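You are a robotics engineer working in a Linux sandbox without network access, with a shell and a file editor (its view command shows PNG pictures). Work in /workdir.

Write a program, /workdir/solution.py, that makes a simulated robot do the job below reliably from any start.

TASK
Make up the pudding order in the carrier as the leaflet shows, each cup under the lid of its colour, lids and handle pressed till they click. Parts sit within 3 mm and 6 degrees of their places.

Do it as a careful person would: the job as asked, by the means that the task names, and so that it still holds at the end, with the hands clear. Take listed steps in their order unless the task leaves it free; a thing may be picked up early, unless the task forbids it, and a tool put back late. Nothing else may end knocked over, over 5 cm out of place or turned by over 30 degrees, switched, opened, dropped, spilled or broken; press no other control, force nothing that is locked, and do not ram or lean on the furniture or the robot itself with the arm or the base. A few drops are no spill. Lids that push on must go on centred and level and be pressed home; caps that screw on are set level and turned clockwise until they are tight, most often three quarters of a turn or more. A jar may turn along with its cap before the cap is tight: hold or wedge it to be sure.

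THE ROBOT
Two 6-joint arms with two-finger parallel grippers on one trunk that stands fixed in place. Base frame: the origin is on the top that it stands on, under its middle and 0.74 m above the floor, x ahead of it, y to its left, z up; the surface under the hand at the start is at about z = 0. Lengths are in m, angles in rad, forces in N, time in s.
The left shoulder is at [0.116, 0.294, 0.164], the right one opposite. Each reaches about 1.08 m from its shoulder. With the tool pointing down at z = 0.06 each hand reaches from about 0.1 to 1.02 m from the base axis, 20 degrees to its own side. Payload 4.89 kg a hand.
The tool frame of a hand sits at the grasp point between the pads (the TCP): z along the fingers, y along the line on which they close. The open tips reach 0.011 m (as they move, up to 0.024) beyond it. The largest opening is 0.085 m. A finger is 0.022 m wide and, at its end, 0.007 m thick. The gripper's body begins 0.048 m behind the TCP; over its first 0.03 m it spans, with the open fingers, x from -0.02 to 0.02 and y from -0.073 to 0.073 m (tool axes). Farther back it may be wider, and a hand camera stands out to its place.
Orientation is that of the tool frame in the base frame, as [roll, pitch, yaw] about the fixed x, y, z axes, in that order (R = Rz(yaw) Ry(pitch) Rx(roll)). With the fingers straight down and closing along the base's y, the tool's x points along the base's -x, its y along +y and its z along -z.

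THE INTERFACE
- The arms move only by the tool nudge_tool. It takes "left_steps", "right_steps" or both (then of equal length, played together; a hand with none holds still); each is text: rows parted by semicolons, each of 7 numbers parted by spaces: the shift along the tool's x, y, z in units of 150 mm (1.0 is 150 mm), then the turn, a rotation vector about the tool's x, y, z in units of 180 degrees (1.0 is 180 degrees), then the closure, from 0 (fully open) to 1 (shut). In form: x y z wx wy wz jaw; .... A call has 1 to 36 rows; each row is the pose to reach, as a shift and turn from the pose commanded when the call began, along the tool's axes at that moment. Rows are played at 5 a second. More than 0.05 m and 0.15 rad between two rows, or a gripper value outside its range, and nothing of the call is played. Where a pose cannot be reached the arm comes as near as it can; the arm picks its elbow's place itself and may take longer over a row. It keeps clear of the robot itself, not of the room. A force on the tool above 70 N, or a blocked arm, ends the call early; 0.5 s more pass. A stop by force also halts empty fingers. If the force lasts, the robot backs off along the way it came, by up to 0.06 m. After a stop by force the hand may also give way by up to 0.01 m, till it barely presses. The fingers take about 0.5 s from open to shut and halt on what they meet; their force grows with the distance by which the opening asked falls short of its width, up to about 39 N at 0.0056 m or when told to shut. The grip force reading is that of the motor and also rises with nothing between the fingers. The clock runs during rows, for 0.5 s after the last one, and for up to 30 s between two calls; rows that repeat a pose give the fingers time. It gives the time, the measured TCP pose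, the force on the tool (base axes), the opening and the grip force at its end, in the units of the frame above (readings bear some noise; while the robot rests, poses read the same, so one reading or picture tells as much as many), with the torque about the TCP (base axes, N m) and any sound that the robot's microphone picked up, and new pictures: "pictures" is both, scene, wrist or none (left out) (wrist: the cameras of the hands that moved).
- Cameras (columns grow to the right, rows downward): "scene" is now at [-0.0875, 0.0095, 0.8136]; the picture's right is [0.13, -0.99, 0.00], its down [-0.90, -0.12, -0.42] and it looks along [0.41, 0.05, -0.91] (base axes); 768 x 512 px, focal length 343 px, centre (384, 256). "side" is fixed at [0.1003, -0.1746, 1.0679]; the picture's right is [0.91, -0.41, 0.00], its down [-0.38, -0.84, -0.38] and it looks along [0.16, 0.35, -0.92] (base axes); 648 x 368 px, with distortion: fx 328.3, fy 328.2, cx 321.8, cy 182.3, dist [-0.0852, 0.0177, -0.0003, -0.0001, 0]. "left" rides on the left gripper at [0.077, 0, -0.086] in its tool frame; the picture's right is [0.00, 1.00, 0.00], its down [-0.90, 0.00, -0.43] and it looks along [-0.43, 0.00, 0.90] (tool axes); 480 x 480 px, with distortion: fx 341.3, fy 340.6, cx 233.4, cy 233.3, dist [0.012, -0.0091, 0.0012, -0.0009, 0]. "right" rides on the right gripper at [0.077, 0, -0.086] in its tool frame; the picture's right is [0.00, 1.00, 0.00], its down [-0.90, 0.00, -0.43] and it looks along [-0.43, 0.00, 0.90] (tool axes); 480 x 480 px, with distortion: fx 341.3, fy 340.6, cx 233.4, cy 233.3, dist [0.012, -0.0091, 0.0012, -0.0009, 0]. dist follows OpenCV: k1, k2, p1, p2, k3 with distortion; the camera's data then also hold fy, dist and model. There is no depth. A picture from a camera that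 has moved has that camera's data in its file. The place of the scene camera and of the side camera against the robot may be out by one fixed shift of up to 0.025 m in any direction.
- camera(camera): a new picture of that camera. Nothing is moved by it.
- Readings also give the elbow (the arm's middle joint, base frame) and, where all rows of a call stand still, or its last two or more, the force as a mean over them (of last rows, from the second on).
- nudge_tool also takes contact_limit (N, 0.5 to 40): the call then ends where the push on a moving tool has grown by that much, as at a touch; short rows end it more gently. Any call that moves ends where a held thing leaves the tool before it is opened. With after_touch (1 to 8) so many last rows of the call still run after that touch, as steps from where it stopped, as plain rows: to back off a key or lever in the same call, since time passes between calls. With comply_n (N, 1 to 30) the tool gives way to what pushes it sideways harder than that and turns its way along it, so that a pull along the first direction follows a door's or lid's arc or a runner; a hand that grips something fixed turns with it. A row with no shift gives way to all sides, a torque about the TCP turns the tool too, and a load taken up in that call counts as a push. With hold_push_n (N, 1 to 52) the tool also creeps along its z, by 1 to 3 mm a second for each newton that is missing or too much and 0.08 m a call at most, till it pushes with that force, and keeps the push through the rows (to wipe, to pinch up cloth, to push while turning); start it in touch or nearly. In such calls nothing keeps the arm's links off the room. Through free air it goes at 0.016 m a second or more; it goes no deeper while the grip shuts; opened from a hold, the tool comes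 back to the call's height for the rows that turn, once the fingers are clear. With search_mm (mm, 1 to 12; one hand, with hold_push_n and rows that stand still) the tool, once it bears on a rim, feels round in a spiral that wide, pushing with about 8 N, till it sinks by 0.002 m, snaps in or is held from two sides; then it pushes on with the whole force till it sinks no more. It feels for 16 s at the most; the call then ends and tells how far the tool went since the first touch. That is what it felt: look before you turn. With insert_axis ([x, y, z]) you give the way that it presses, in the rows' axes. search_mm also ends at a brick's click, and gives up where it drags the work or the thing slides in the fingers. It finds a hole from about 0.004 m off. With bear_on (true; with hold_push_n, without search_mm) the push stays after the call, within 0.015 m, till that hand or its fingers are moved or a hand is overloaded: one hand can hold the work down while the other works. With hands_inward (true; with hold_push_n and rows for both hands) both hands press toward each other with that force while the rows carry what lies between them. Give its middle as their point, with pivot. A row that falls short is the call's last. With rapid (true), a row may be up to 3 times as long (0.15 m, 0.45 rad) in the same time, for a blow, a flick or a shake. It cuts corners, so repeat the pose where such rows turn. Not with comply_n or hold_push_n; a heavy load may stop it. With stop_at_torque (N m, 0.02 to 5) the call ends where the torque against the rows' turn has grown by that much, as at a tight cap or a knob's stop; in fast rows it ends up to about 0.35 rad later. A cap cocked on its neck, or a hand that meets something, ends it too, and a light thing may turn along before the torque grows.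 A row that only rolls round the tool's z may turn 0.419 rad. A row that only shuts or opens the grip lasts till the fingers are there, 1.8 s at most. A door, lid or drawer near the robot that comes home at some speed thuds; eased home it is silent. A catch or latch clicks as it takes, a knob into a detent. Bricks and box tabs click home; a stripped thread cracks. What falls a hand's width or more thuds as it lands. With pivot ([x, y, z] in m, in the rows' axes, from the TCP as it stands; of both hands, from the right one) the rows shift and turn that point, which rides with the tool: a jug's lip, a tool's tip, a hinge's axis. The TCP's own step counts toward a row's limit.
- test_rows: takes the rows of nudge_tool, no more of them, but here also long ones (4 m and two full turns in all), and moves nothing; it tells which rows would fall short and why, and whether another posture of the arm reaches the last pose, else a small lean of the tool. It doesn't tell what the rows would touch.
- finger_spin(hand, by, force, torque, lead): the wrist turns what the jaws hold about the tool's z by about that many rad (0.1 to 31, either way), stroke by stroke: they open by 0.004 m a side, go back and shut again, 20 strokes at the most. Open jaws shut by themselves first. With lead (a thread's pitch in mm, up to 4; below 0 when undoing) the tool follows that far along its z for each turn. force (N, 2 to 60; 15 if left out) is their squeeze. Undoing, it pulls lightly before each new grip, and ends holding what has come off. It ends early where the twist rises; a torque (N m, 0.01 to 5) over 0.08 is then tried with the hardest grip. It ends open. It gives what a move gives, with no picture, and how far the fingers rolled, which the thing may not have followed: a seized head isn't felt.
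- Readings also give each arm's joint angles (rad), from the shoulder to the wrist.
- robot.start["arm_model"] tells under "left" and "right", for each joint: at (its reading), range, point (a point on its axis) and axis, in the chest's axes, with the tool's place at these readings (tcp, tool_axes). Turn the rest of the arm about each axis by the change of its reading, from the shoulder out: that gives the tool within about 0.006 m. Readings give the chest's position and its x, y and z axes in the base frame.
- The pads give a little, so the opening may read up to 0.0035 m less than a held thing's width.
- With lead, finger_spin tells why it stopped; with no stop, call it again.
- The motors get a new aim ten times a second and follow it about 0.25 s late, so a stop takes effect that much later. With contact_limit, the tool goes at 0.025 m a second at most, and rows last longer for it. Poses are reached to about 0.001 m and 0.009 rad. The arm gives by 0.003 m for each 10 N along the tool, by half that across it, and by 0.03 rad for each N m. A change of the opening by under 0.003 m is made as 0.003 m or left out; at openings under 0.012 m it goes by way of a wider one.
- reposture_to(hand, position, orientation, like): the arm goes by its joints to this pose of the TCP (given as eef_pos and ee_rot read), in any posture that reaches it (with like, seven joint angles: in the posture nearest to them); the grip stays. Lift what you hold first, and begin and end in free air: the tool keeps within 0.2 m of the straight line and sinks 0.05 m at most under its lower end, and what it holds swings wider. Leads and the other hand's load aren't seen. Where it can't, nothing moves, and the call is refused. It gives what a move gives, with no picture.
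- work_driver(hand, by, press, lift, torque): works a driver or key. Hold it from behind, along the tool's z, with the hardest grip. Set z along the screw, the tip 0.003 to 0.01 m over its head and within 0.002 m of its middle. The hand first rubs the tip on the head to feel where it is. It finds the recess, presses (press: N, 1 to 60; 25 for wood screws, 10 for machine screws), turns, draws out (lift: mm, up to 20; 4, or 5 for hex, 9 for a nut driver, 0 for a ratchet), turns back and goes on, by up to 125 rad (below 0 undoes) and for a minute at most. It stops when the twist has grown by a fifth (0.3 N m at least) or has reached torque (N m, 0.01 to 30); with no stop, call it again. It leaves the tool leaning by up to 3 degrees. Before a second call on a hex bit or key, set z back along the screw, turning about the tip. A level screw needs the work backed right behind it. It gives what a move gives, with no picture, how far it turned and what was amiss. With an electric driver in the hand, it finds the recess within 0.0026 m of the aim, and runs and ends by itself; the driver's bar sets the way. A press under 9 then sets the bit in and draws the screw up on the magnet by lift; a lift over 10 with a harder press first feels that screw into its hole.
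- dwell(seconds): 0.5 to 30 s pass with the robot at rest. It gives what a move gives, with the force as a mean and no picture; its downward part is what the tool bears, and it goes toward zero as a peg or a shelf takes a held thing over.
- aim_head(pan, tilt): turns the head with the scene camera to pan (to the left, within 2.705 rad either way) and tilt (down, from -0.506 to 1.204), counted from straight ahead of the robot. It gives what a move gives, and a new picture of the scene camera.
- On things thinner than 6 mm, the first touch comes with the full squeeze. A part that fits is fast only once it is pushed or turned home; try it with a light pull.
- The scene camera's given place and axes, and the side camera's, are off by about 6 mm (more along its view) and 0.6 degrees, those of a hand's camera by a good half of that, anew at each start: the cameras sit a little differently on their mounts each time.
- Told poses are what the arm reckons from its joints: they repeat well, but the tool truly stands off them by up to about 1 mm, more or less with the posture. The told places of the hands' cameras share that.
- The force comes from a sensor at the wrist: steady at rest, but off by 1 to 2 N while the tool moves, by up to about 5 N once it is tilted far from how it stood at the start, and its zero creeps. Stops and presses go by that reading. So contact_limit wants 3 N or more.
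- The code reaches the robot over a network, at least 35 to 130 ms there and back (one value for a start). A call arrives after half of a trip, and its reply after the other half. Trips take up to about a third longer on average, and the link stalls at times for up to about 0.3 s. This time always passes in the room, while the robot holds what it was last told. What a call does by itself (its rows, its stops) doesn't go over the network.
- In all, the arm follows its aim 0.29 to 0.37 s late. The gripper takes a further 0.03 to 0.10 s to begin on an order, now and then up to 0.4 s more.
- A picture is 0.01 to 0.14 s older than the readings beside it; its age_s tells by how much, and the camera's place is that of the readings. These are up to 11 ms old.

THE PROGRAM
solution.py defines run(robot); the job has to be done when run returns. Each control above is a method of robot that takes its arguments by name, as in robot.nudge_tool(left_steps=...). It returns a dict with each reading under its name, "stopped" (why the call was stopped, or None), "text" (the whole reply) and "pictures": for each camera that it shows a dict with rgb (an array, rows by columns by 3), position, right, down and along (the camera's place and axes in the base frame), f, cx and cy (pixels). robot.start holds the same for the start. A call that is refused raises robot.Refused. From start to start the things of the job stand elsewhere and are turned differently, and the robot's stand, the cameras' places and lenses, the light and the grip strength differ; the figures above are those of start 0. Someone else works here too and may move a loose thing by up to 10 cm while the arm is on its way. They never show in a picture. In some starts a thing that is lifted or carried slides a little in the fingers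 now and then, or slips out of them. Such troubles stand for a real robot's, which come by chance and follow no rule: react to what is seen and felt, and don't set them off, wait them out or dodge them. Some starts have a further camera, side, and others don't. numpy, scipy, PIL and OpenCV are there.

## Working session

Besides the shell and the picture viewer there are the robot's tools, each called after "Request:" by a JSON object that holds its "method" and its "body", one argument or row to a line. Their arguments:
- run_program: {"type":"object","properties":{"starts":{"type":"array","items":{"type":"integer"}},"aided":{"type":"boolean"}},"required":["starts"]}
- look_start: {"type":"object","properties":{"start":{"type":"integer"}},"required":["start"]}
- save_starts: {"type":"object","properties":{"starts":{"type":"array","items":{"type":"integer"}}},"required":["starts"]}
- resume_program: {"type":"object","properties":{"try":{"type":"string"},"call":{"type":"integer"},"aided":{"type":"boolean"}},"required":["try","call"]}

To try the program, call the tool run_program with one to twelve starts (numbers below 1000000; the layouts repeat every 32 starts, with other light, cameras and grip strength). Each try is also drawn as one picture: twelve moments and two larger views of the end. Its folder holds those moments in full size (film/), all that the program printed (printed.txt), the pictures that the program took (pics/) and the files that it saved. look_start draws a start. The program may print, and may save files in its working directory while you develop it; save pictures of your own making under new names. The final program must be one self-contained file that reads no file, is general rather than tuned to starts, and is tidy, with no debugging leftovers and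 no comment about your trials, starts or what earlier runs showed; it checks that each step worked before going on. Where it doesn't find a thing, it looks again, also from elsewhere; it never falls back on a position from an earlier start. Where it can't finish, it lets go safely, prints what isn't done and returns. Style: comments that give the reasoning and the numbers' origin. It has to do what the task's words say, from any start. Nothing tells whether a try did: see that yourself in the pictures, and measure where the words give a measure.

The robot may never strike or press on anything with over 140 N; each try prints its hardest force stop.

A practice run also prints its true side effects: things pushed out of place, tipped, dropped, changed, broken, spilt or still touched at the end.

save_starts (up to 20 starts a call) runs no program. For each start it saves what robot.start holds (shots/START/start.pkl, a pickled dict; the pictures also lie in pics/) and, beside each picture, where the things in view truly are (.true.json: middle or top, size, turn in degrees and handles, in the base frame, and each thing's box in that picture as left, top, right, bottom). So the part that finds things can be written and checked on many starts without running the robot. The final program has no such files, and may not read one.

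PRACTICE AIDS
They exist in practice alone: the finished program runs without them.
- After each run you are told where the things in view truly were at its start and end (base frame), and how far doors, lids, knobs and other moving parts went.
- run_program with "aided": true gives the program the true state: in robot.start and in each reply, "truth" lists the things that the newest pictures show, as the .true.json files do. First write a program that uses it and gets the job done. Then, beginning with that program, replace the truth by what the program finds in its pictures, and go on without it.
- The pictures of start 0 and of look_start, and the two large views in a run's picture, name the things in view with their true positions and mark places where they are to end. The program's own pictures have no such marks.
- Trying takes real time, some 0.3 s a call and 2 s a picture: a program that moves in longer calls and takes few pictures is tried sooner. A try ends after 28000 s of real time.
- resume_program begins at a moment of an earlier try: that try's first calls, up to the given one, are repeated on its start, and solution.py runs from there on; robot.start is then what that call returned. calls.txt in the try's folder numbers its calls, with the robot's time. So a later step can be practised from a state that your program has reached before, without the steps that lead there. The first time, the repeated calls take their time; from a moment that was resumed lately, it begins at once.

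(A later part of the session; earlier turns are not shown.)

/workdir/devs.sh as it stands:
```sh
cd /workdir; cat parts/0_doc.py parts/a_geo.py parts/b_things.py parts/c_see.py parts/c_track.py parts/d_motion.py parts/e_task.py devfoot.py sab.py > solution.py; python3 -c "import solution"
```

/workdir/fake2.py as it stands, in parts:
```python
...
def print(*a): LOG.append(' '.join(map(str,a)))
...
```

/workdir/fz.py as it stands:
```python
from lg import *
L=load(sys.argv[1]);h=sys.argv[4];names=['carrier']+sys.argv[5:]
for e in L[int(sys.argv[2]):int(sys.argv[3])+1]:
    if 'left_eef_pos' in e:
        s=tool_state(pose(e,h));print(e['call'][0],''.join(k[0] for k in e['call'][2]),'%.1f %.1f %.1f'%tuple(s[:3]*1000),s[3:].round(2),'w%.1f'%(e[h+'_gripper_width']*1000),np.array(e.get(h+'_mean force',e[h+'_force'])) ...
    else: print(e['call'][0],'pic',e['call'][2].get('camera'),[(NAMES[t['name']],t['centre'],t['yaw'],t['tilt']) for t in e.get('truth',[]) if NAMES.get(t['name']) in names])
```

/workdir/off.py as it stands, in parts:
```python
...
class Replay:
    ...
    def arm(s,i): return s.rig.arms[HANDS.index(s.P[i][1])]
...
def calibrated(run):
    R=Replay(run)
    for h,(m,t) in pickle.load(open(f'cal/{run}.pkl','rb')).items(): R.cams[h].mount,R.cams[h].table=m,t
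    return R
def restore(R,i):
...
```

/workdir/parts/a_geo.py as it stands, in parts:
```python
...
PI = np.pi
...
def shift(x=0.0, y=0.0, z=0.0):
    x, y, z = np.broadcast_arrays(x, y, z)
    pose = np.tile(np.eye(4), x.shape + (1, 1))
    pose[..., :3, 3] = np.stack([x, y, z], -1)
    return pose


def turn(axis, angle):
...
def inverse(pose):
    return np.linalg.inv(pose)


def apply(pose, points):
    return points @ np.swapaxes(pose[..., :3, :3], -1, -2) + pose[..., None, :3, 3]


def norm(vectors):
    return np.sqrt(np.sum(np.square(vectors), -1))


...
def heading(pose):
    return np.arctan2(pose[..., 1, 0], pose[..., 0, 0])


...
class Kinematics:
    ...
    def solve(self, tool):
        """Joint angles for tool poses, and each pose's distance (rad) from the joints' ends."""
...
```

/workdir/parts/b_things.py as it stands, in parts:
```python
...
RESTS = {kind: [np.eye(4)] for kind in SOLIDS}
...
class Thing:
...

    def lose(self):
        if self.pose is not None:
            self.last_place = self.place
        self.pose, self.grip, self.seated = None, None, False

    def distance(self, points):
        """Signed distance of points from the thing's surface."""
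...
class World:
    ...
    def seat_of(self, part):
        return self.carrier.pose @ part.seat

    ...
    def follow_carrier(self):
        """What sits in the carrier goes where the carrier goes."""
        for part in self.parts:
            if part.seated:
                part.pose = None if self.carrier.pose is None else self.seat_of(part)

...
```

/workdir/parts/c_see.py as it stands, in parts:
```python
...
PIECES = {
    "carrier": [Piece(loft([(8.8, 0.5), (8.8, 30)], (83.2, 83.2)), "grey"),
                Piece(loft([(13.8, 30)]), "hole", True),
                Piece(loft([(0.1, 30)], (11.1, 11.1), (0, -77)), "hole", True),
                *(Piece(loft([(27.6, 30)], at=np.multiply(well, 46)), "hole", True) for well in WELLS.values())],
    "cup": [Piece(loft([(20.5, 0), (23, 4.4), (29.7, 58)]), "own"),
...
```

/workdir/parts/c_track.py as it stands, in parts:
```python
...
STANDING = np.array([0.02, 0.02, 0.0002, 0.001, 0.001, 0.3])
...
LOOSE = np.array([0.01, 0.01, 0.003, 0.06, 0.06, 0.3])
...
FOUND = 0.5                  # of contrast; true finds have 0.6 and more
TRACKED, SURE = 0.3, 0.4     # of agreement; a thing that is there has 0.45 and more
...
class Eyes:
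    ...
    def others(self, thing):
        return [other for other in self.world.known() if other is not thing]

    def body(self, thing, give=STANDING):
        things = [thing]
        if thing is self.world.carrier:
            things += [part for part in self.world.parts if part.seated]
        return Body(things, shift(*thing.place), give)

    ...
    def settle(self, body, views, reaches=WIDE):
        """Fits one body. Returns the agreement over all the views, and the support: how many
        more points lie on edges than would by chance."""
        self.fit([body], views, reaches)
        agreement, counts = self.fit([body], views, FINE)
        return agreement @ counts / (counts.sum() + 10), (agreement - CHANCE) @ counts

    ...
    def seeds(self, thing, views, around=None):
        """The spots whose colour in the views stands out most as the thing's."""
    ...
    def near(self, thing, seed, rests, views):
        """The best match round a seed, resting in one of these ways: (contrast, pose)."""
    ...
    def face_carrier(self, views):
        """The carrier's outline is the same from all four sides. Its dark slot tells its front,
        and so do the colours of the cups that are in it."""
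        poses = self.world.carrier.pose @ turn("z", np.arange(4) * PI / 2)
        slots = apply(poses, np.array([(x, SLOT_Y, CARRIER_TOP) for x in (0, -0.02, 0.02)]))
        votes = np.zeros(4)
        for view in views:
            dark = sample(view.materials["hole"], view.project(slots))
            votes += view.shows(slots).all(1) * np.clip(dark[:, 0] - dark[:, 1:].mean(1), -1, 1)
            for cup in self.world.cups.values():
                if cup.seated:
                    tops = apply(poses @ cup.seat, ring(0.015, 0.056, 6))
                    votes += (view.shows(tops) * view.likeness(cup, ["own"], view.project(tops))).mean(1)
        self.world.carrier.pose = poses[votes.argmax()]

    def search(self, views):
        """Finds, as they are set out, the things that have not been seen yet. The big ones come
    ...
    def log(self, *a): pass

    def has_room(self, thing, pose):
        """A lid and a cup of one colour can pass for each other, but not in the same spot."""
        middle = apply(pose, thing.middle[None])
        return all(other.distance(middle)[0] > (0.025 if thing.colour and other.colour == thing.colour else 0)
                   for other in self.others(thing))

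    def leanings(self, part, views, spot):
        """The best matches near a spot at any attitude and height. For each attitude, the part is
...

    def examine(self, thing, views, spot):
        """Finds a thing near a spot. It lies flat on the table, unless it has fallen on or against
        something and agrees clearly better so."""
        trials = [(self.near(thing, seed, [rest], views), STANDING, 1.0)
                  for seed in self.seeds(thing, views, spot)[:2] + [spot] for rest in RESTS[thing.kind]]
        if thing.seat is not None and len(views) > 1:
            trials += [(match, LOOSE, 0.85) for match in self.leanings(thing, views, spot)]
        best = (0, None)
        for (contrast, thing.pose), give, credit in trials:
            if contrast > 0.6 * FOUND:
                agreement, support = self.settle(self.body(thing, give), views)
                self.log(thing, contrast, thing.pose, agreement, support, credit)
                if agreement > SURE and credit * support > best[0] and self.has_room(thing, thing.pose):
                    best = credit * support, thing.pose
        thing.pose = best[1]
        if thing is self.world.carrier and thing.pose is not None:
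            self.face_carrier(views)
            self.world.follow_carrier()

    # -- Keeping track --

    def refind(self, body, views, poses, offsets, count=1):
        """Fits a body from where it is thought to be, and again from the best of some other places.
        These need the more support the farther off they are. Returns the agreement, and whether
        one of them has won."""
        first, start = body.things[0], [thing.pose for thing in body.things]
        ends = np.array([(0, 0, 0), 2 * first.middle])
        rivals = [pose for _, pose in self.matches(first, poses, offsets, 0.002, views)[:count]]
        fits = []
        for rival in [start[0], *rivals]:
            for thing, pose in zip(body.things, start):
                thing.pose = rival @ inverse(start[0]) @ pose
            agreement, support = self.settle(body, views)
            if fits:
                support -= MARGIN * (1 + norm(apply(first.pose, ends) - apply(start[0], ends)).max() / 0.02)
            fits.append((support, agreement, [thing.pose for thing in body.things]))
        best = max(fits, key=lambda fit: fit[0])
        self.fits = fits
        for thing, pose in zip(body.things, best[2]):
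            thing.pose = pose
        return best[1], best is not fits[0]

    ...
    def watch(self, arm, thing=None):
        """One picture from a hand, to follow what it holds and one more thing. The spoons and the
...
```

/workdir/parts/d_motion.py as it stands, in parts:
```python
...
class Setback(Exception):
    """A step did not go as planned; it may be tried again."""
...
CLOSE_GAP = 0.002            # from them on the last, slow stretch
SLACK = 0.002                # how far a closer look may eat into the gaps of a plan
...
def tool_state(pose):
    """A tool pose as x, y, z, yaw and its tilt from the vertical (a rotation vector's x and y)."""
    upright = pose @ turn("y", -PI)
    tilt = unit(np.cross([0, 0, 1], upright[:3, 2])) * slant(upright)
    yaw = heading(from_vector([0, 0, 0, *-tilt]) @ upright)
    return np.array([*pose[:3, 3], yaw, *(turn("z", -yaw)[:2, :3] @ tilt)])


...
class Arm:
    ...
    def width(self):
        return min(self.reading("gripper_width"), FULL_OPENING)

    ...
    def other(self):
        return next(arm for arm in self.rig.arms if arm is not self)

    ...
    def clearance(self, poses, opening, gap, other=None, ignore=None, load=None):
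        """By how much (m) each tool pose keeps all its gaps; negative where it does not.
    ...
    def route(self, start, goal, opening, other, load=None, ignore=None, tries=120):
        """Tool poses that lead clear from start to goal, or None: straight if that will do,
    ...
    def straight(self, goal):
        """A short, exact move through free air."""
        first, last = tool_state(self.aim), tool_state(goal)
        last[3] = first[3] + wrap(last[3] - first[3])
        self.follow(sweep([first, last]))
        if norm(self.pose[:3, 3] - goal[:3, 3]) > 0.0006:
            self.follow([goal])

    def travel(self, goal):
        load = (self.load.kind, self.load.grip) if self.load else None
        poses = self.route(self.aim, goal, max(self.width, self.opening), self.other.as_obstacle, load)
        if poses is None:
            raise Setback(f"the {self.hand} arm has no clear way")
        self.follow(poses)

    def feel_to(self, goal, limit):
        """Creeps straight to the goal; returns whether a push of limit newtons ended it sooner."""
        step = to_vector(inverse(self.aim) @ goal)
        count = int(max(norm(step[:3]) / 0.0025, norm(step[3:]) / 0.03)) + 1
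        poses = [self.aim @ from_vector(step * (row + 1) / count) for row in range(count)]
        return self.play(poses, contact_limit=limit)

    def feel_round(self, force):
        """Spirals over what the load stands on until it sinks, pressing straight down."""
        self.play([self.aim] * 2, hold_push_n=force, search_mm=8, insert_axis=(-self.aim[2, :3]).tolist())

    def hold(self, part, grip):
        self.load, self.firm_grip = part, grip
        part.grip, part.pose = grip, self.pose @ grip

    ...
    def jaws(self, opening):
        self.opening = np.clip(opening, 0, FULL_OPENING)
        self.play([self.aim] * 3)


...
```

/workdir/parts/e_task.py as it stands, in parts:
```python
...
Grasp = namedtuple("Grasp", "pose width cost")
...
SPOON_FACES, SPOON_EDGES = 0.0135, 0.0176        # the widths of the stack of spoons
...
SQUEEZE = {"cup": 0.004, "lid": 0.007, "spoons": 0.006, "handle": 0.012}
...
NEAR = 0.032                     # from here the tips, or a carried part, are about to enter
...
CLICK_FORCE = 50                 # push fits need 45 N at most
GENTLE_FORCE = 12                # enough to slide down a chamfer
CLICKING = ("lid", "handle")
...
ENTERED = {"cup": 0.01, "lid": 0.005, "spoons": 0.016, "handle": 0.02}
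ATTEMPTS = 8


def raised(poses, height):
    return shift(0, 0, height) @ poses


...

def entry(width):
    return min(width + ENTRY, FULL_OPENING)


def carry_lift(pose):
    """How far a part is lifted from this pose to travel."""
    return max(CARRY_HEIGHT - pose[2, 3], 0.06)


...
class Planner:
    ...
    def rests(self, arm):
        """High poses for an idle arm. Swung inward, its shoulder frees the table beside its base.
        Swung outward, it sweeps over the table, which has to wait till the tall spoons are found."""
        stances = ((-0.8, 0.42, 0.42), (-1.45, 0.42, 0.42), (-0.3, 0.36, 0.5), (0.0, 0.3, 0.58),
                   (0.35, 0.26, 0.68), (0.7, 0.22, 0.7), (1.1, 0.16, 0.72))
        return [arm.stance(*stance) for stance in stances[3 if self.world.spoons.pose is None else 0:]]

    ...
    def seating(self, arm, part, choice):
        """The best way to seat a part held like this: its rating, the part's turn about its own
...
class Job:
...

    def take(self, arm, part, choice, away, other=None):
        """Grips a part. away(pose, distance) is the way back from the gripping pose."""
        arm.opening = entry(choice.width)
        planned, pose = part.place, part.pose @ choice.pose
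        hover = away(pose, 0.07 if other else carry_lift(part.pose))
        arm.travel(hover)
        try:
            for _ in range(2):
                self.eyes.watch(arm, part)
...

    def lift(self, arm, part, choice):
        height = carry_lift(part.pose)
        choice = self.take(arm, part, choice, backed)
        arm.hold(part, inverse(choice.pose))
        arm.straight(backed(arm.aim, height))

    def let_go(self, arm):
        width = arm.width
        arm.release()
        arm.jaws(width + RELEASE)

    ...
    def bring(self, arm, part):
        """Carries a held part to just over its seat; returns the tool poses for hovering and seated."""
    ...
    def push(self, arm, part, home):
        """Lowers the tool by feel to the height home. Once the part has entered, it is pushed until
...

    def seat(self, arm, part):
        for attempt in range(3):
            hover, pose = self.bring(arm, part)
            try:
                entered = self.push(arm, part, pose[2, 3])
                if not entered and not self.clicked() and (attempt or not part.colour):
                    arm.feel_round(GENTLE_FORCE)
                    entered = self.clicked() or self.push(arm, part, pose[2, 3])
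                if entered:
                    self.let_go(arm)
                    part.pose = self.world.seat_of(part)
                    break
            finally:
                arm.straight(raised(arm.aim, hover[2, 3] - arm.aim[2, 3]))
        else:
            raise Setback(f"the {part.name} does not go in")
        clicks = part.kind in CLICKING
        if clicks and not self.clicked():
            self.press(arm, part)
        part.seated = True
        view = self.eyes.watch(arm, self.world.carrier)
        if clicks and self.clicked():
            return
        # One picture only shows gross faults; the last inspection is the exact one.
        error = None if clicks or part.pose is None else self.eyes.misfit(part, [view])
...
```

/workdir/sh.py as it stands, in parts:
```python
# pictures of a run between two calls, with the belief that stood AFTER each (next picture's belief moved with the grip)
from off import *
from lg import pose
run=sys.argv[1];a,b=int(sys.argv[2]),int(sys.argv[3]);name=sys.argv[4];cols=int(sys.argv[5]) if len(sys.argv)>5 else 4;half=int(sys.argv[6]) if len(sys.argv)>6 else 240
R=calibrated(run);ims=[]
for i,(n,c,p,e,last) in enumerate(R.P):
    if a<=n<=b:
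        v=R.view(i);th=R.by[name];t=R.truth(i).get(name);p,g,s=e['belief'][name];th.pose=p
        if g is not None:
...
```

```bash
cd /workdir && python3 fz.py 014_start100 322 376 right spoons | cut -c1-200; python3 sh.py 014_start100 320 368 spoons 4 80 | cut -c1-50 >/dev/null
```

```text
322  126.3 -172.0 239.5 [-2.62  0.    0.6 ] w84.8 [ 1. -0. -1.]  
323 pic right [('carrier', [0.343, -0.065, 0.015], -99.0, 0), ('spoons', [0.219, -0.078, 0.009], -25.0, 90)]
324  210.0 -89.9 270.4 [2.1  0.01 0.15] w84.8 [ 1. -0. -1.]  
325 pic right [('carrier', [0.343, -0.065, 0.015], -99.0, 0), ('spoons', [0.219, -0.078, 0.009], -25.0, 90)]
326  205.9 -106.4 110.2 [ 1.1  0.  -0. ] w30.8 [ 0. -0. -0.]  
327 pic right [('carrier', [0.343, -0.065, 0.015], -99.0, 0), ('spoons', [0.219, -0.078, 0.009], -25.0, 90)]
328  204.9 -106.6 60.4 [ 1.1  0.  -0. ] w30.8 [ 0. -0. -1.]  
329  204.9 -106.5 60.4 [ 1.1  -0.    0.01] w30.8 [ 0. -1. -1.]  
330 pic right [('carrier', [0.343, -0.065, 0.015], -99.0, 0), ('spoons', [0.219, -0.078, 0.009], -25.0, 90)]
331  204.9 -106.3 62.1 [ 1.1  0.  -0. ] w30.8 [ 0. -0. -1.]  
332  204.8 -106.1 61.1 [ 1.1  0.  -0. ] w30.8 [ 1. -0. -1.]  
333 c 205.8 -106.8 28.9 [ 1.1  -0.    0.01] w30.8 [ 1. -0. -0.]  
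334  205.7 -106.8 28.9 [ 1.1  -0.    0.01] w13.5 [ 1. -0. -0.]  
335  205.8 -106.7 109.1 [ 1.1 -0.   0. ] w13.5 [ 1. -1. -2.]  
336 pic right [('carrier', [0.343, -0.065, 0.015], -99.0, 0), ('spoons', [0.22, -0.079, 0.09], -146.0, 91)]
337  169.3 17.7 165.4 [1.05 0.   1.57] w13.5 [-1.  3.  1.]  
338 c 169.7 16.8 76.9 [ 1.05 -0.    1.57] w13.5 [-1.  4.  2.]  
339 c 169.8 16.9 75.4 [ 1.05 -0.    1.57] w13.5 [-2.  3.  3.]  ): the force on the to
340  169.9 16.9 75.3 [ 1.04 -0.    1.57] w25.7 [-2.  3.  2.]  
341  169.8 16.4 164.9 [ 1.05 -0.    1.57] w25.7 [-1.  3.  1.]  
342  169.7 16.5 164.8 [ 1.05 -0.    1.57] w25.7 [-1.  4.  1.]  
343  216.6 99.1 213.3 [ 1.05 -0.    0.6 ] w84.8 [0. 0. 0.]  
344 pic right [('carrier', [0.343, -0.065, 0.015], -99.0, 0), ('spoons', [0.161, 0.002, 0.044], 60.0, 0)]
345  141.3 -177.8 699.1 [ 0.71  0.   -0.01] w84.8 [ 1.  0. -1.]  
346  141.4 -177.7 699.1 [ 0.71  0.   -0.01] w84.8 [ 1.  0. -1.]  
347 pic left [('carrier', [0.343, -0.065, 0.015], -99.0, 0), ('spoons', [0.161, 0.002, 0.044], 60.0, 0)]
348  141.4 -177.7 699.1 [ 0.71  0.   -0.01] w84.8 [ 1.  0. -1.]  
349 pic left [('carrier', [0.343, -0.065, 0.015], -99.0, 0), ('spoons', [0.161, 0.002, 0.044], 60.0, 0)]
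350  141.4 -177.7 699.0 [ 0.71  0.   -0.01] w84.8 [ 0.  0. -1.]  
351  154.5 2.8 184.2 [ 1.05 -0.04 -0.02] w30.8 [ 0. -0. -1.]  
352 pic right [('carrier', [0.343, -0.065, 0.015], -99.0, 0), ('spoons', [0.161, 0.002, 0.044], 60.0, 0)]
353  157.4 0.4 126.9 [ 1.01 -0.05 -0.02] w30.8 [ 1.  0. -1.]  
354  157.2 1.3 126.8 [ 1.   -0.04 -0.03] w30.8 [ 0. -0. -0.]  
355 pic right [('carrier', [0.343, -0.065, 0.015], -99.0, 0), ('spoons', [0.161, 0.002, 0.044], 60.0, 0)]
356  157.2 1.4 127.7 [ 0.96 -0.04 -0.03] w31.3 [ 1. -0. -1.]  
357  157.5 1.6 126.6 [ 0.95 -0.05 -0.02] w31.3 [ 1. -0. -1.]  
358 c 159.0 1.3 95.3 [ 0.95 -0.04 -0.03] w30.8 [ 1. -0. -0.]  
359  158.9 1.2 95.4 [ 0.95 -0.04 -0.03] w13.5 [ 1. -0. -1.]  
360  154.5 1.1 184.7 [ 0.95 -0.04 -0.03] w13.5 [ 1. -0. -2.]  
361  266.5 -54.1 184.5 [1.41 0.   0.  ] w13.5 [ 0.  0. -1.]  
362 pic right [('carrier', [0.343, -0.065, 0.015], -99.0, 0), ('spoons', [0.266, -0.055, 0.133], 82.0, 2)]
363  266.7 -53.4 146.2 [1.42 0.   0.  ] w13.5 [ 1. -0. -1.]  
364 pic right [('carrier', [0.343, -0.065, 0.015], -99.0, 0), ('spoons', [0.266, -0.054, 0.095], 82.0, 2)]
365  267.6 -53.4 147.1 [1.41 0.   0.  ] w13.5 [ 1. -0. -1.]  
366  266.7 -54.1 146.2 [ 1.42 -0.    0.  ] w13.5 [ 1.  0. -1.]  
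367 c 266.9 -53.9 124.9 [ 1.42 -0.    0.  ] w13.5 [ 1. -0.  0.]  d): the force on the t
368  267.0 -53.7 124.8 [1.42 0.   0.  ] w13.5 [ 0. -0.  5.]  
369  267.3 -53.2 124.5 [1.42 0.   0.  ] w13.5 [ 0. -0. 10.]  
370  267.2 -53.0 124.4 [ 1.42 -0.   -0.  ] w13.5 [ 1.  1. 14.]  
371  266.0 -54.1 124.7 [ 1.42 -0.   -0.  ] w13.5 [1. 0. 1.]  
372 hsi 269.4 -58.1 121.9 [ 1.42 -0.   -0.01] w13.5 [1. 0. 7.]  
373 c 269.6 -58.8 121.9 [ 1.42 -0.   -0.01] w13.5 [1. 1. 1.]  ): the force on the to
374  269.6 -59.3 121.9 [ 1.42 -0.   -0.01] w13.5 [0. 3. 4.]  
375 c 269.5 -59.1 121.9 [ 1.42 -0.   -0.  ] w13.5 [1. 1. 0.]  ): the force on the to
376  269.6 -59.5 122.1 [ 1.42 -0.   -0.  ] w13.5 [0. 2. 4.]  
```

View /workdir/v/m.png

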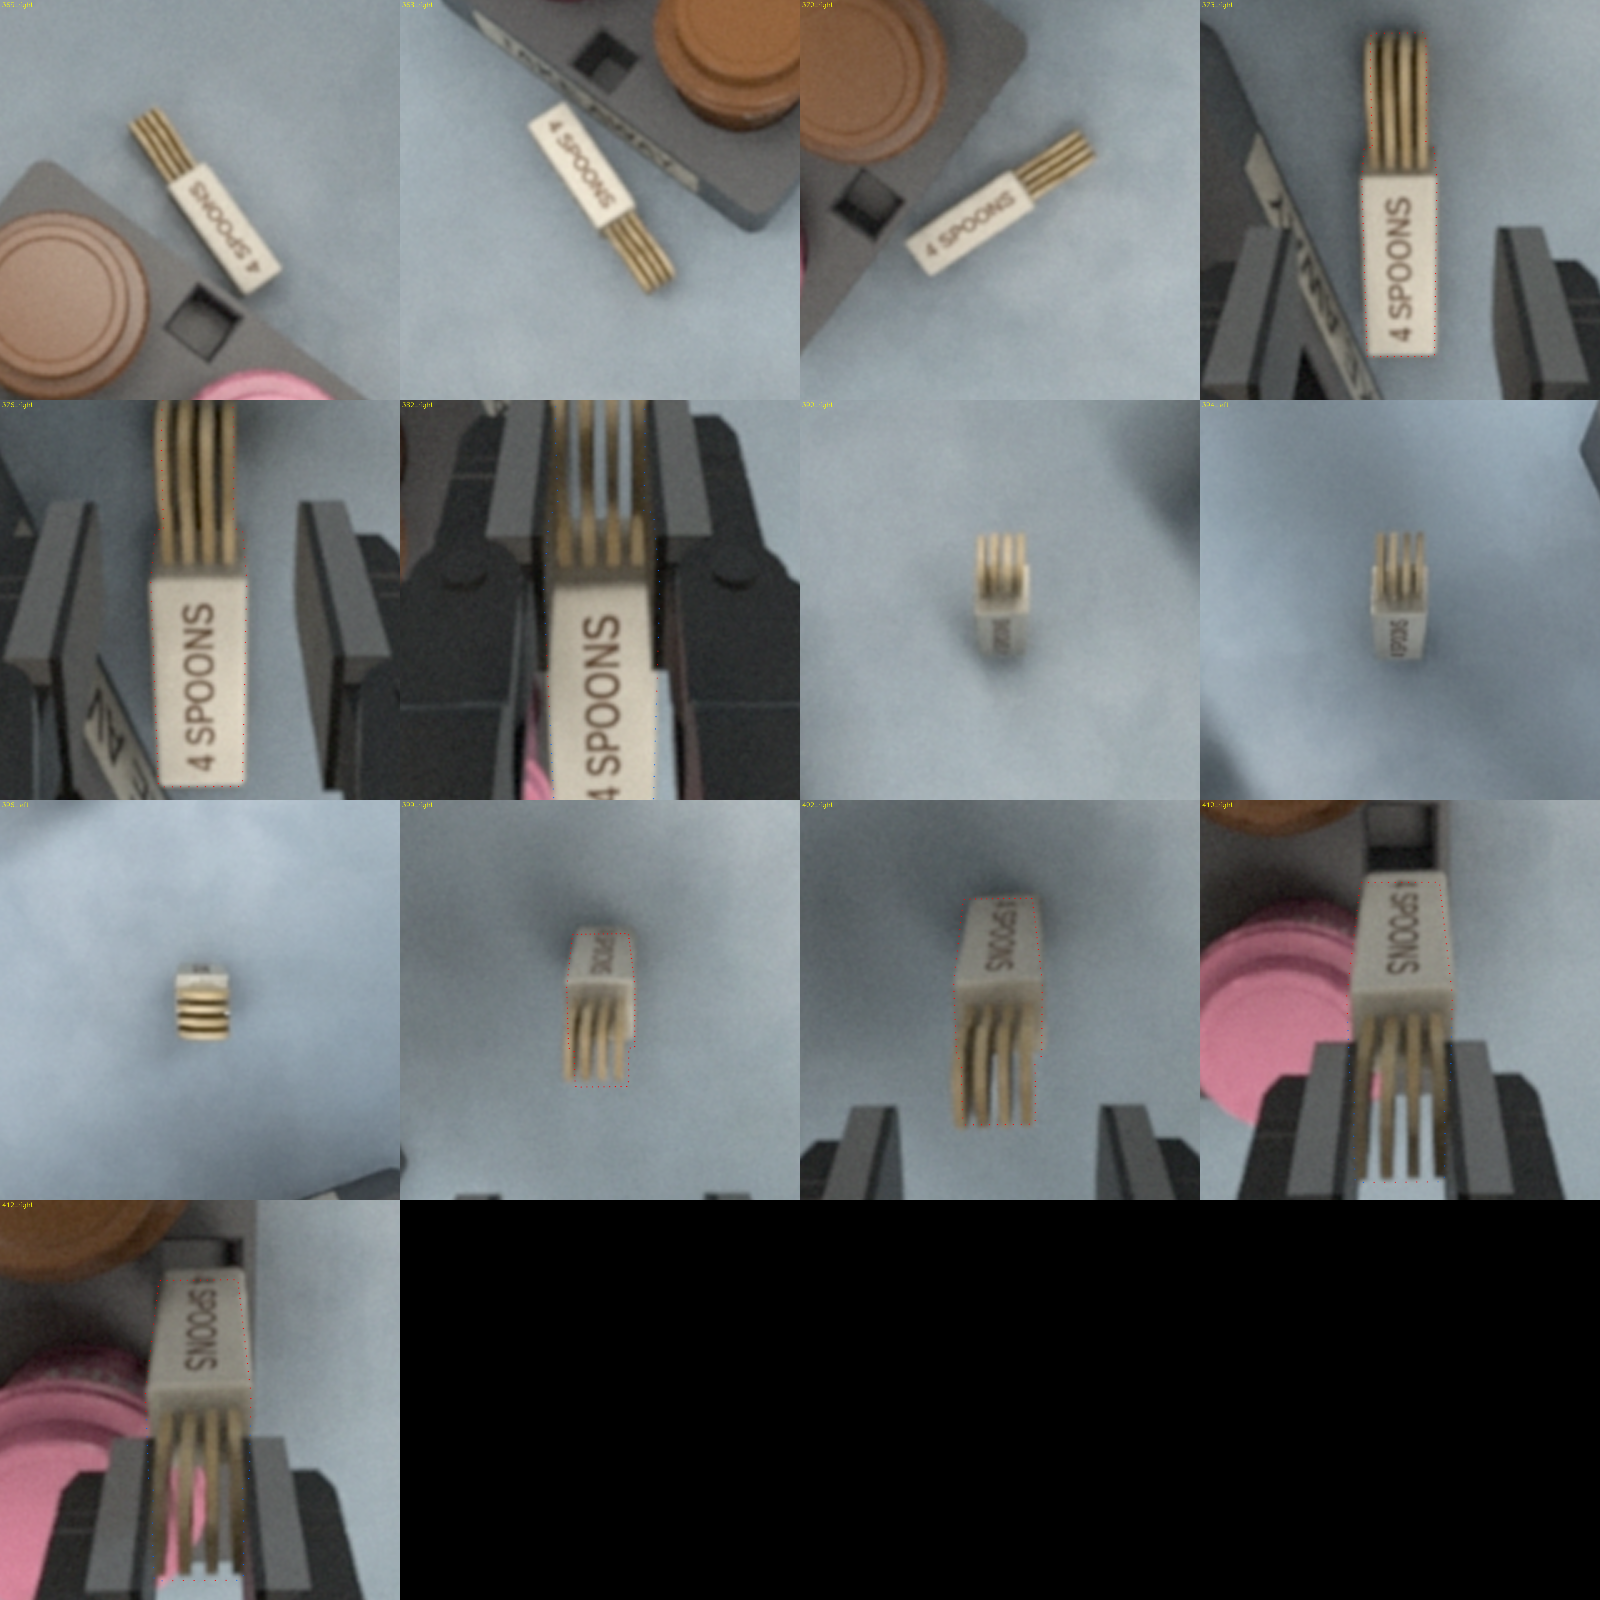

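```bash
cd /workdir && python3 lg.py 014_start105 226 240 | cut -c1-170; cat gap.py; python3 gap.py 014_start105 237; python3 fz.py 014_start102 296 345 right "pink lid" | cut -c1-170 | tail -32
```

```text
226 nudge_ t441 l [ 0.446  0.399  0.498  0.297 -0.002  0.009] w64 r [ 0.175 -0.045  0.148 -2.529 -0.004 -0.013] w64 
227 nudge_ t442 l [ 0.446  0.399  0.498  0.297 -0.002  0.009] w64 r [ 0.175 -0.044  0.148 -2.529 -0.004 -0.013] w64 
229 nudge_ t447 l [ 0.141  0.175  0.698 -0.699  0.004  0.002] w64 r [ 0.175 -0.044  0.148 -2.529 -0.004 -0.013] w64 
230 nudge_ t452 l [ 0.141  0.175  0.698 -0.697  0.004  0.002] w64 r [ 0.187  0.342  0.185  1.658 -0.003 -0.003] w34 
232 nudge_ t456 l [ 0.141  0.175  0.698 -0.697  0.004  0.002] w64 r [ 0.187  0.342  0.127  0.174  0.001 -0.002] w34 
233 nudge_ t458 l [ 0.141  0.175  0.698 -0.697  0.004  0.002] w64 r [ 0.186  0.342  0.127  0.174  0.001 -0.002] w34 
235 nudge_ t459 l [ 0.141  0.175  0.698 -0.697  0.004  0.002] w64 r [ 0.187  0.34   0.127  0.095 -0.     0.003] w34 
236 nudge_ t461 l [ 0.141  0.175  0.698 -0.697  0.004  0.002] w64 r [0.189 0.341 0.126 0.086 0.001 0.004] w34 
237 nudge_ t462 l [ 0.141  0.175  0.698 -0.697  0.004  0.002] w64 r [0.188 0.342 0.116 0.086 0.001 0.004] w34 
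238 nudge_ t467 l [ 0.141  0.175  0.698 -0.697  0.004  0.002] w64 r [ 0.187  0.342  0.184  1.655 -0.004  0.002] w34 
239 nudge_ t468 l [ 0.141  0.175  0.698 -0.697  0.004  0.002] w64 r [ 0.188  0.342  0.184  1.655 -0.004  0.002] w34 
240 nudge_ t476 l [ 0.141  0.175  0.698 -0.697  0.004  0.002] w64 r [ 0.452 -0.619  0.416 -0.777 -0.004  0.002] w34 
from off import *
from lg import pose
R=Replay(sys.argv[1]);e=next(e for e in R.L if e['call'][0]==int(sys.argv[2]));R.rig.reply=e
def parts(a):
    out=[]
    for k,(s,t,r) in enumerate(a.kinematics.links(a.joints)): out+=[(f'link{k}',p,r) for p in np.linspace(s,t,30)]
    b=hand_balls(a.width);out+=[(f'ball{k}',p,r) for k,(p,r) in enumerate(zip(apply(a.pose,b[:,:3]),b[:,3]))]
    return out
A,B=map(parts,R.rig.arms);d={}
for n,p,r in A:
    for m,q,s in B: d[n,m]=min(d.get((n,m),9),norm(p-q)-r-s)
print([(k,round(v*1000)) for k,v in sorted(d.items(),key=lambda kv:kv[1])[:8]])
[(('link1', 'ball40'), 21), (('link2', 'ball40'), 23), (('link1', 'ball41'), 46), (('link1', 'ball16'), 52), (('link1', 'ball15'), 54), (('link1', 'ball18'), 55), (('link0', 'ball3'), 56), (('link1', 'ball38'), 57)]
314 pic right [('carrier', [0.316, -0.004, 0.015], -91.0, 0), ('pink lid', [0.176, -0.068, 0.008], -46.0, 180)]
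315  247.1 -822.0 417.8 [-1.45 -0.    0.01] w85.1 [0. 0. 0.]  
316  247.1 -821.9 417.9 [-1.45 -0.    0.01] w85.1 [0. 0. 0.]  
317  247.0 -822.0 417.9 [-1.45 -0.    0.01] w85.1 [0. 0. 0.]  
318 pic left [('carrier', [0.316, -0.004, 0.015], -91.0, 0), ('pink lid', [0.176, -0.068, 0.008], -46.0, 180)]
319  247.1 -821.9 417.9 [-1.45 -0.    0.01] w85.1 [0. 0. 1.]  
320  247.2 -821.8 417.9 [-1.45 -0.    0.01] w85.1 [0. 0. 1.]  
321  274.4 -127.5 175.3 [-0.53 -0.    0.6 ] w85.1 [-0. -0.  1.]  
322 pic right [('carrier', [0.316, -0.004, 0.015], -91.0, 0), ('pink lid', [0.176, -0.068, 0.008], -46.0, 180)]
323  175.0 -68.9 98.1 [ 0.56 -0.    0.  ] w85.1 [ 0. -0.  1.]  
324 pic right [('carrier', [0.316, -0.004, 0.015], -91.0, 0), ('pink lid', [0.176, -0.068, 0.008], -46.0, 180)]
325  175.5 -66.9 56.5 [ 0.58  0.   -0.  ] w85.1 [0. 0. 1.]  
326  175.5 -68.0 55.6 [ 0.58  0.   -0.  ] w85.1 [0. 0. 1.]  
327 pic right [('carrier', [0.316, -0.004, 0.015], -91.0, 0), ('pink lid', [0.176, -0.068, 0.008], -46.0, 180)]
328  176.5 -67.8 55.5 [ 0.6 -0.  -0. ] w85.1 [0. 0. 1.]  
329  176.5 -67.8 56.6 [ 0.6 -0.  -0. ] w85.1 [ 0. -0.  0.]  
330 c 175.4 -67.6 23.7 [0.6  0.   0.01] w85.1 [0. 0. 2.]  
331  175.4 -67.6 23.9 [0.6  0.01 0.01] w66.8 [ 0. -0.  2.]  
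332  175.7 -67.9 98.1 [0.6  0.01 0.01] w66.8 [0. 0. 0.]  
333  280.2 -149.0 219.7 [-1.04 -0.    1.57] w66.8 [2. 1. 2.]  
334  280.2 -148.9 219.7 [-1.05 -0.    1.57] w66.8 [2. 1. 2.]  
335  280.3 -149.0 219.6 [-1.05 -0.    1.57] w66.8 [2. 1. 2.]  
336 pic left [('carrier', [0.316, -0.004, 0.015], -91.0, 0), ('pink lid', [0.273, -0.136, 0.22], -150.0, 91)]
337 pic right [('carrier', [0.316, -0.004, 0.015], -91.0, 0), ('pink lid', [0.273, -0.136, 0.22], -150.0, 91)]
338  280.3 -149.0 219.6 [-1.05 -0.    1.57] w66.8 [2. 1. 2.]  
339 pic left [('carrier', [0.316, -0.004, 0.015], -91.0, 0), ('pink lid', [0.273, -0.136, 0.22], -150.0, 91)]
340 pic right [('carrier', [0.316, -0.004, 0.015], -91.0, 0), ('pink lid', [0.273, -0.136, 0.22], -150.0, 91)]
341  280.2 -148.9 219.6 [-1.05 -0.    1.57] w66.8 [2. 1. 2.]  
342 c 280.2 -148.9 219.6 [-1.05 -0.    1.57] w66.8 [2. 1. 2.]  
343  281.1 -149.0 219.9 [-1.05 -0.    1.57] w66.8 [4. 1. 4.]  
344  279.9 -149.2 220.1 [-1.05 -0.    1.57] w79.6 [3. 2. 2.]  
345  310.0 -201.3 219.6 [-1.05 -0.    1.57] w79.6 [2. 1. 3.]  
```

```bash
cd /workdir && python3 fz.py 014_start102 333 362 left "pink lid" | cut -c1-170 | tail -26; python3 sh.py 014_start102 336 353 "pink lid" 4 120 | cut -c1-200
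```

```text
337 pic right [('carrier', [0.316, -0.004, 0.015], -91.0, 0), ('pink lid', [0.273, -0.136, 0.22], -150.0, 91)]
338  245.5 -91.5 223.0 [-1.97  1.29 -0.73] w69.1 [ 0. -1. -2.]  
339 pic left [('carrier', [0.316, -0.004, 0.015], -91.0, 0), ('pink lid', [0.273, -0.136, 0.22], -150.0, 91)]
340 pic right [('carrier', [0.316, -0.004, 0.015], -91.0, 0), ('pink lid', [0.273, -0.136, 0.22], -150.0, 91)]
341  245.5 -91.5 223.5 [-1.97  1.27 -0.72] w69.1 [ 0. -0. -2.]  
342 c 264.7 -117.2 220.9 [-1.95  1.27 -0.73] w69.1 [ 0. -0. -2.]  
343  264.3 -116.9 219.9 [-1.96  1.27 -0.73] w52.0 [-2. -0. -2.]  
344  265.1 -116.7 220.2 [-1.96  1.27 -0.73] w52.0 [ 0. -0. -1.]  
345  265.2 -116.7 220.2 [-1.96  1.27 -0.73] w52.0 [ 1. -0. -1.]  
346  265.1 -116.7 220.2 [-1.96  1.27 -0.73] w52.0 [ 1. -0. -1.]  
347 pic right [('carrier', [0.316, -0.004, 0.015], -91.0, 0), ('pink lid', [0.275, -0.136, 0.221], -150.0, 90)]
348 pic left [('carrier', [0.316, -0.004, 0.015], -91.0, 0), ('pink lid', [0.275, -0.136, 0.221], -150.0, 90)]
349 pic left [('carrier', [0.316, -0.004, 0.015], -91.0, 0), ('pink lid', [0.275, -0.136, 0.22], -150.0, 90)]
350  265.1 -116.8 220.2 [-1.96  1.27 -0.73] w52.0 [ 1. -0. -1.]  
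351  279.9 -200.6 119.7 [-1.05 -0.02  0.16] w52.0 [-0.  0.  1.]  
352 c 279.8 -200.3 30.8 [-1.05 -0.02  0.15] w52.0 [-0. -0.  0.]  
353 c 279.1 -200.4 29.3 [-1.05 -0.01  0.16] w52.0 [-0. -1.  1.]  : the force on the too
354  279.0 -200.4 29.3 [-1.05 -0.01  0.16] w64.8 [-0. -1.  1.]  
355  278.8 -199.6 118.9 [-1.04 -0.02  0.16] w64.8 [ 0. -0.  0.]  
356  278.8 -199.7 117.7 [-1.05 -0.02  0.16] w64.8 [ 0. -0.  0.]  
357  449.6 627.7 419.2 [0.8  0.01 0.  ] w85.1 [-0. -0. -0.]  
358  449.5 627.7 419.1 [0.8  0.01 0.  ] w85.1 [-0. -0. -0.]  
359 pic right [('carrier', [0.316, -0.004, 0.015], -91.0, 0), ('pink lid', [0.279, -0.202, 0.008], -99.0, 0)]
360  449.5 627.6 419.1 [0.8  0.01 0.  ] w85.1 [ 0. -0. -0.]  
361  449.5 627.7 419.1 [0.8  0.01 0.  ] w85.1 [ 0. -1. -0.]  
362 pic right [('carrier', [0.316, -0.004, 0.015], -91.0, 0), ('pink lid', [0.279, -0.202, 0.008], -99.0, 0)]
96 336 left w69.1 [221.3  -60.7  222.5   -1.96   1.3   -0.75] | truth ([0.273, -0.136, 0.22], -150.0, 91) | belief (array([ 272.31, -135.3 ,  219.55]), 90)
97 337 right w66.8 [ 280.3  -149.    219.6    -1.05   -0.      1.57] | truth ([0.273, -0.136, 0.22], -150.0, 91) | belief (array([ 272.31, -135.3 ,  219.55]), 90)
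98 339 left w69.1 [245.5  -91.5  223.    -1.97   1.29  -0.73] | truth ([0.273, -0.136, 0.22], -150.0, 91) | belief (array([ 273.  , -136.31,  221.15]), 89)
99 340 right w66.8 [ 280.3  -149.    219.6    -1.05   -0.      1.57] | truth ([0.273, -0.136, 0.22], -150.0, 91) | belief (array([ 273.  , -136.31,  221.15]), 89)
100 347 right w79.6 [ 310.   -201.1   220.8    -1.05   -0.      1.57] | truth ([0.275, -0.136, 0.221], -150.0, 90) | belief (array([ 273.37, -136.62,  221.31]), 88)
101 348 left w52.0 [ 265.1  -116.7   220.2    -1.96    1.27   -0.73] | truth ([0.275, -0.136, 0.221], -150.0, 90) | belief (array([ 273.37, -136.62,  221.31]), 88)
102 349 left w52.0 [ 265.1  -116.7   220.2    -1.96    1.27   -0.73] | truth ([0.275, -0.136, 0.22], -150.0, 90) | belief (array([ 274.15, -135.72,  220.91]), 89)
```

View /workdir/v/m.png

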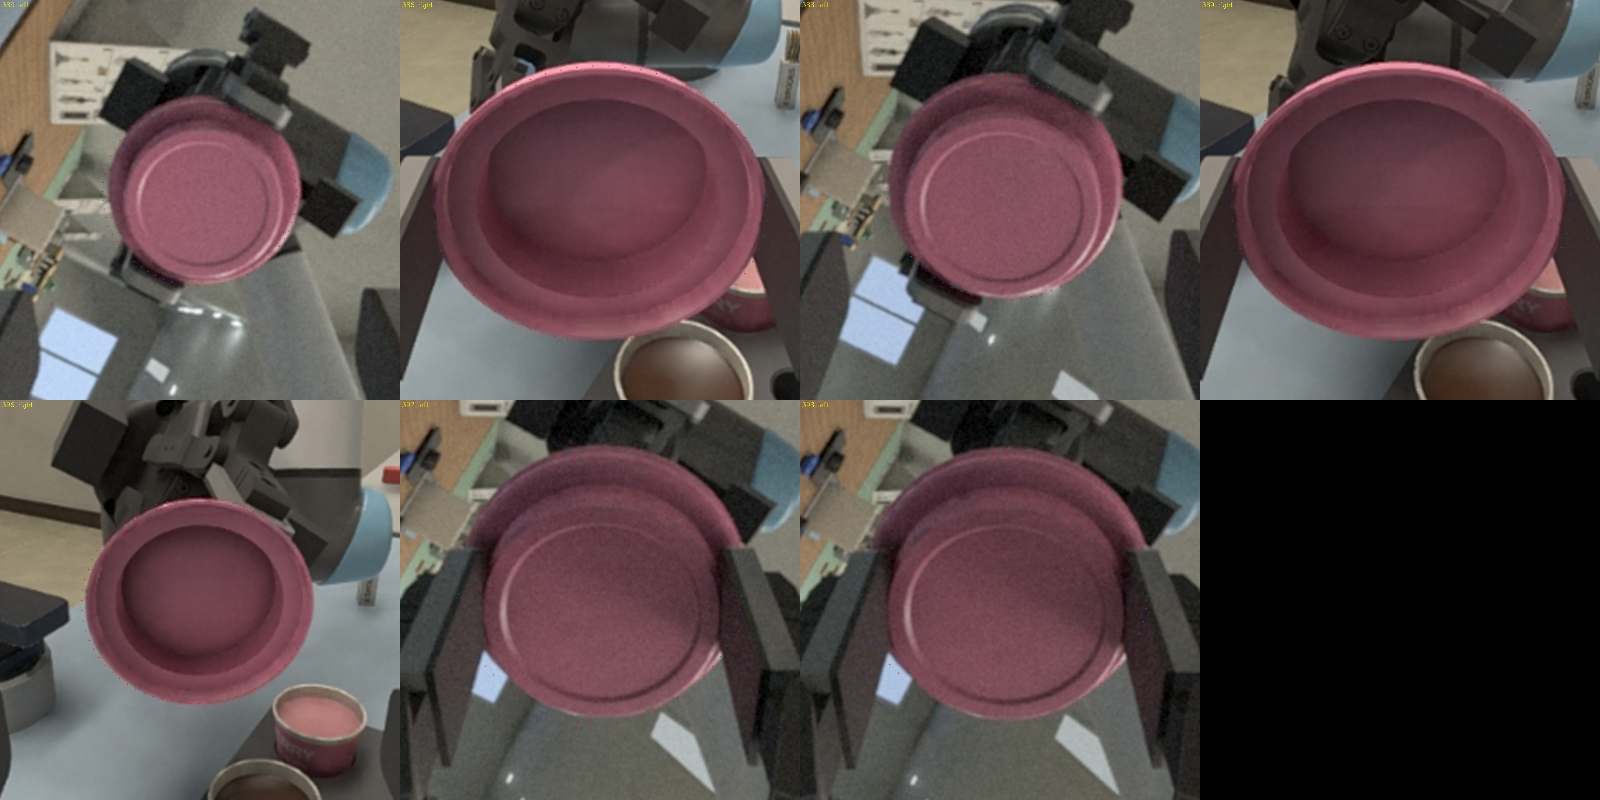

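```bash
cd /workdir && python3 - <<'E'
def sub(s,a,b,n=1):
    assert s.count(a)==n,(s.count(a),a)
    return s.replace(a,b)
p='parts/d_motion.py';s=open(p).read()
a=s.index('    def feel_round(');b=s.index('    def hold(')
s=s[:a]+s[b:]
open(p,'w').write(s)

p='parts/b_things.py';s=open(p).read()
s=sub(s,'''    def lose(self):''','''    def apart(self, pose):
        """How far its foot or its top, whichever is farther, would be from here at another pose."""
        ends = np.array([(0, 0, 0), 2 * self.middle])
        return norm(apply(pose, ends) - apply(self.pose, ends)).max()

    def lose(self):''')
open(p,'w').write(s)

p='parts/c_track.py';s=open(p).read()
s=sub(s,'''        ends = np.array([(0, 0, 0), 2 * first.middle])
''','')
s=sub(s,"MARGIN * (1 + norm(apply(first.pose, ends) - apply(start[0], ends)).max() / 0.02)","MARGIN * (1 + first.apart(start[0]) / 0.02)")
s=sub(s,'''                   for other in self.others(thing))

    def leanings''','''                   for other in self.others(thing) if not other.seated)

    def leanings''')
a=s.index('    def examine(');b=s.index('    # -- Keeping track --')
s=s[:a]+'''    def examine(self, thing, views, spot):
        """Finds a thing near a spot. It lies flat on the table, unless it touches something else
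        and agrees clearly better leaning on that."""
        trials = [(*self.near(thing, seed, [rest], views), True)
                  for seed in self.seeds(thing, views, spot)[:2] + [spot] for rest in RESTS[thing.kind]]
        if thing.seat is not None and len(views) > 1:
            trials += [(*match, False) for match in self.leanings(thing, views, spot)]
        finds = [(0, None)]
        for contrast, pose, flat in trials:
            if contrast < 0.6 * FOUND:
                continue
            thing.pose = pose
            if thing is self.world.carrier:
                self.face_carrier(views)
            agreement, support = self.settle(self.body(thing, STANDING if flat else LOOSE), views)
            points = np.vstack([apply(thing.pose, piece.points) for piece in PIECES[thing.kind]])
            self.log(thing, contrast, thing.pose, agreement, support, flat)
            if not flat and (all(other.distance(points).min() > 0.015 for other in self.others(thing))
                             or any(thing.apart(pose) < 0.005 for _, pose in finds[1:])):
                continue
            if agreement > SURE and self.has_room(thing, thing.pose):
                finds.append((support * (1 if flat else 0.85), thing.pose))
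        thing.pose = max(finds, key=lambda find: find[0])[1]
        self.world.follow_carrier()

'''+s[b:]
s=sub(s,'''        self.world.carrier.pose = poses[votes.argmax()]
''','''        self.world.carrier.pose = poses[votes.argmax()]
        self.world.follow_carrier()
''')
open(p,'w').write(s)

p='parts/e_task.py';s=open(p).read()
s=sub(s,"GENTLE_FORCE = 12                # enough to slide down a chamfer","GENTLE_FORCE = 8                 # enough to slide down a chamfer, too little to swing in the grip")
s=sub(s,'''ATTEMPTS = 8
''','''# Where a part that stands on the rim of its place is tried next, along the hand's x and y.
# The holes leave 2 mm of play, and between the pads a part can slide along x only.
PROBES = np.array([(3.5, 0), (-3.5, 0), (2, 3), (-2, -3), (-2, 3), (2, -3), (7, 0), (-7, 0), (10.5, 0), (-10.5, 0)]) / 1000
ATTEMPTS = 8
''')
s=sub(s,'''def entry(width):''','''def next_side(choice, angle):
    """A hold on the spoons' heads a quarter turn on, where their stack has its other width."""
    return Grasp(turn("z", angle) @ choice.pose, SPOON_FACES + SPOON_EDGES - choice.width, 0)


def entry(width):''')
a=s.index('    def take(');b=s.index('    def lift(')
s=s[:a]+'''    def take(self, arm, part, choice, away, other):
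        """Grips a part, and returns the grasp as it has turned out. away(pose, distance) is the way
        back from the gripping pose; other is the other arm as an obstacle."""
        arm.opening = entry(choice.width)
        planned, pose = part.place, part.pose @ choice.pose
        hover = away(pose, 0.07 if arm.other.load else carry_lift(part.pose))
        # The stack of spoons looks much the same from all sides; the jaws tell which they have met.
        by_heads = choice.width in (SPOON_FACES, SPOON_EDGES)
        arm.travel(hover)
        try:
            for _ in range(2):
                before = part.pose
                self.eyes.watch(arm, part)
                if part.pose is None or norm(part.place - planned) > 0.02:
                    raise Setback(f"the {part.name} is not where it was")
                spun = heading(inverse(before) @ part.pose)
                if by_heads and abs(spun) > PI / 4:
                    choice = next_side(choice, -np.sign(spun) * PI / 2)
                pose = part.pose @ choice.pose
                if arm.clearance(pose[None], arm.opening, CLOSE_GAP, other, part)[0] < -SLACK:
                    raise Setback(f"there is no room for the fingers at the {part.name}")
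                arm.straight(away(pose, NEAR))
            if arm.feel_to(pose, 4):
                raise Setback(f"the fingers met something on the way to the {part.name}")
            arm.jaws(choice.width - SQUEEZE[part.kind])
            if by_heads and abs(arm.width - choice.width) > (SPOON_EDGES - SPOON_FACES) / 2:
                choice = next_side(choice, PI / 2)
                arm.jaws(choice.width - SQUEEZE[part.kind])
            if not arm.holding or abs(arm.width - choice.width) > 0.004:
                arm.jaws(entry(max(arm.width, choice.width)))
                raise Setback(f"the {part.name} was not gripped properly")
        except Setback:
            self.plan.failures = np.append(self.plan.failures, [pose], 0)
            arm.straight(hover)
            raise
        return choice

'''+s[b:]
s=sub(s,"choice = self.take(arm, part, choice, backed)","choice = self.take(arm, part, choice, backed, arm.other.as_obstacle)")
a=s.index('    def seat(');b=s.index('        clicks = part.kind in CLICKING')
s=s[:a]+'''    def seat(self, arm, part):
        hover, pose = self.bring(arm, part)
        probes = list(PROBES @ turn("z", tool_state(pose)[3])[:2, :2].T)
        try:
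            while not self.push(arm, part, pose[2, 3]):
                if not probes:
                    raise Setback(f"the {part.name} does not go in")
                arm.straight(raised(arm.aim, 0.005))
                arm.straight(shift(*probes.pop(0), arm.aim[2, 3] - pose[2, 3]) @ pose)
            self.let_go(arm)
            part.pose = self.world.seat_of(part)
        finally:
            arm.straight(raised(arm.aim, hover[2, 3] - arm.aim[2, 3]))
'''+s[b:]
open(p,'w').write(s)
E
sh devs.sh; cat > rp.py <<'E'
# replay planning state at a picture call
from off import *
exec(open('parts/e_task.py').read())
def state(run,call):
    R=calibrated(run);i=next(i for i,p in enumerate(R.P) if p[0]>=call);restore(R,i)
    for a in R.rig.arms: a.aim=a.pose;a.opening=a.width
    return R,Planner(R.rig,R.world)
E
python3 - <<'E'
import os,sys;os.chdir('/workdir');sys.path.insert(0,'.')
from rp import *
R,P=state('014_start102',349);arm=R.rig.arms[0];part=arm.load
r,sp,stop=P.seating(arm,part,Grasp(inverse(part.grip),arm.width,0));print(r,tool_state(stop[0]),tool_state(arm.aim),arm.kinematics.solve(arm.aim),arm.kinematics.solve(stop[0]))
idle=arm.other
for rest in P.rests(idle): print(arm.clearance(np.array(stop[:2]),arm.width,CLOSE_GAP,(rest,idle.width),part)*1000,arm.route(arm.aim,stop[0],arm.width,(rest,idle.width),stop[2],part,40) is not None,idle.route(idle.aim,rest,idle.width,arm.as_obstacle,tries=40) is not None)
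E
python3 ex.py 014_start100 spoons 344 349 | tail -16
```

```text
-0.7232089445783038 [ 0.27  0.04  0.15  2.09 -0.01  0.15] [ 0.27 -0.12  0.22 -1.96  1.27 -0.73] (array([ 1.02,  0.55,  2.35,  4.36,  1.68, -1.04]), np.float64(0.4008216373973488)) (array([ 0.73, -0.13,  2.27,  2.29,  1.53,  2.82]), np.float64(0.2341224397464301))
[10.41  0.6 ] False True
[10.41  0.6 ] False True
[10.41  0.6 ] False True
[10.41  0.6 ] False True
[10.41  0.6 ] False True
[10.41  0.6 ] False True
[10.41  0.6 ] False True
   c0.67 [160.15   2.44  44.  ] slant 0 [ 0.46 63.4   1.  ]
   c0.67 [160.15   2.45  44.  ] slant 0 [ 0.46 63.32  1.  ]
   c0.67 [161.62   2.62  37.27] slant 177 [ 0.49 73.23  0.  ]
   c0.61 [161.19   2.8   45.44] slant 2 [ 0.44 61.88  0.  ]
   c0.64 [160.77   1.6   45.8 ] slant 3 [ 0.47 65.24  0.  ]
   c0.46 [161.33   4.86  58.53] slant 175 [ 0.31 22.06  0.  ]
   c0.53 [164.39   6.51  70.14] slant 169 [ 0.23 -2.98  0.  ]
   c0.54 [160.57   1.56  54.71] slant 3 [ 0.42 54.97  0.  ]
   c0.56 [156.74  -4.69  43.04] slant 13 [ 0.41 53.97  0.  ]
   c0.48 [161.87   3.87  46.92] slant 176 [ 0.36 37.61  0.  ]
014_start100 spoons [344, 347, 349] spot [160.04  -0.46  40.79] truth ([0.161, 0.002, 0.044], 0) got (array([160.15,   2.44,  44.  ]), 0) err 1.0 t3
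```

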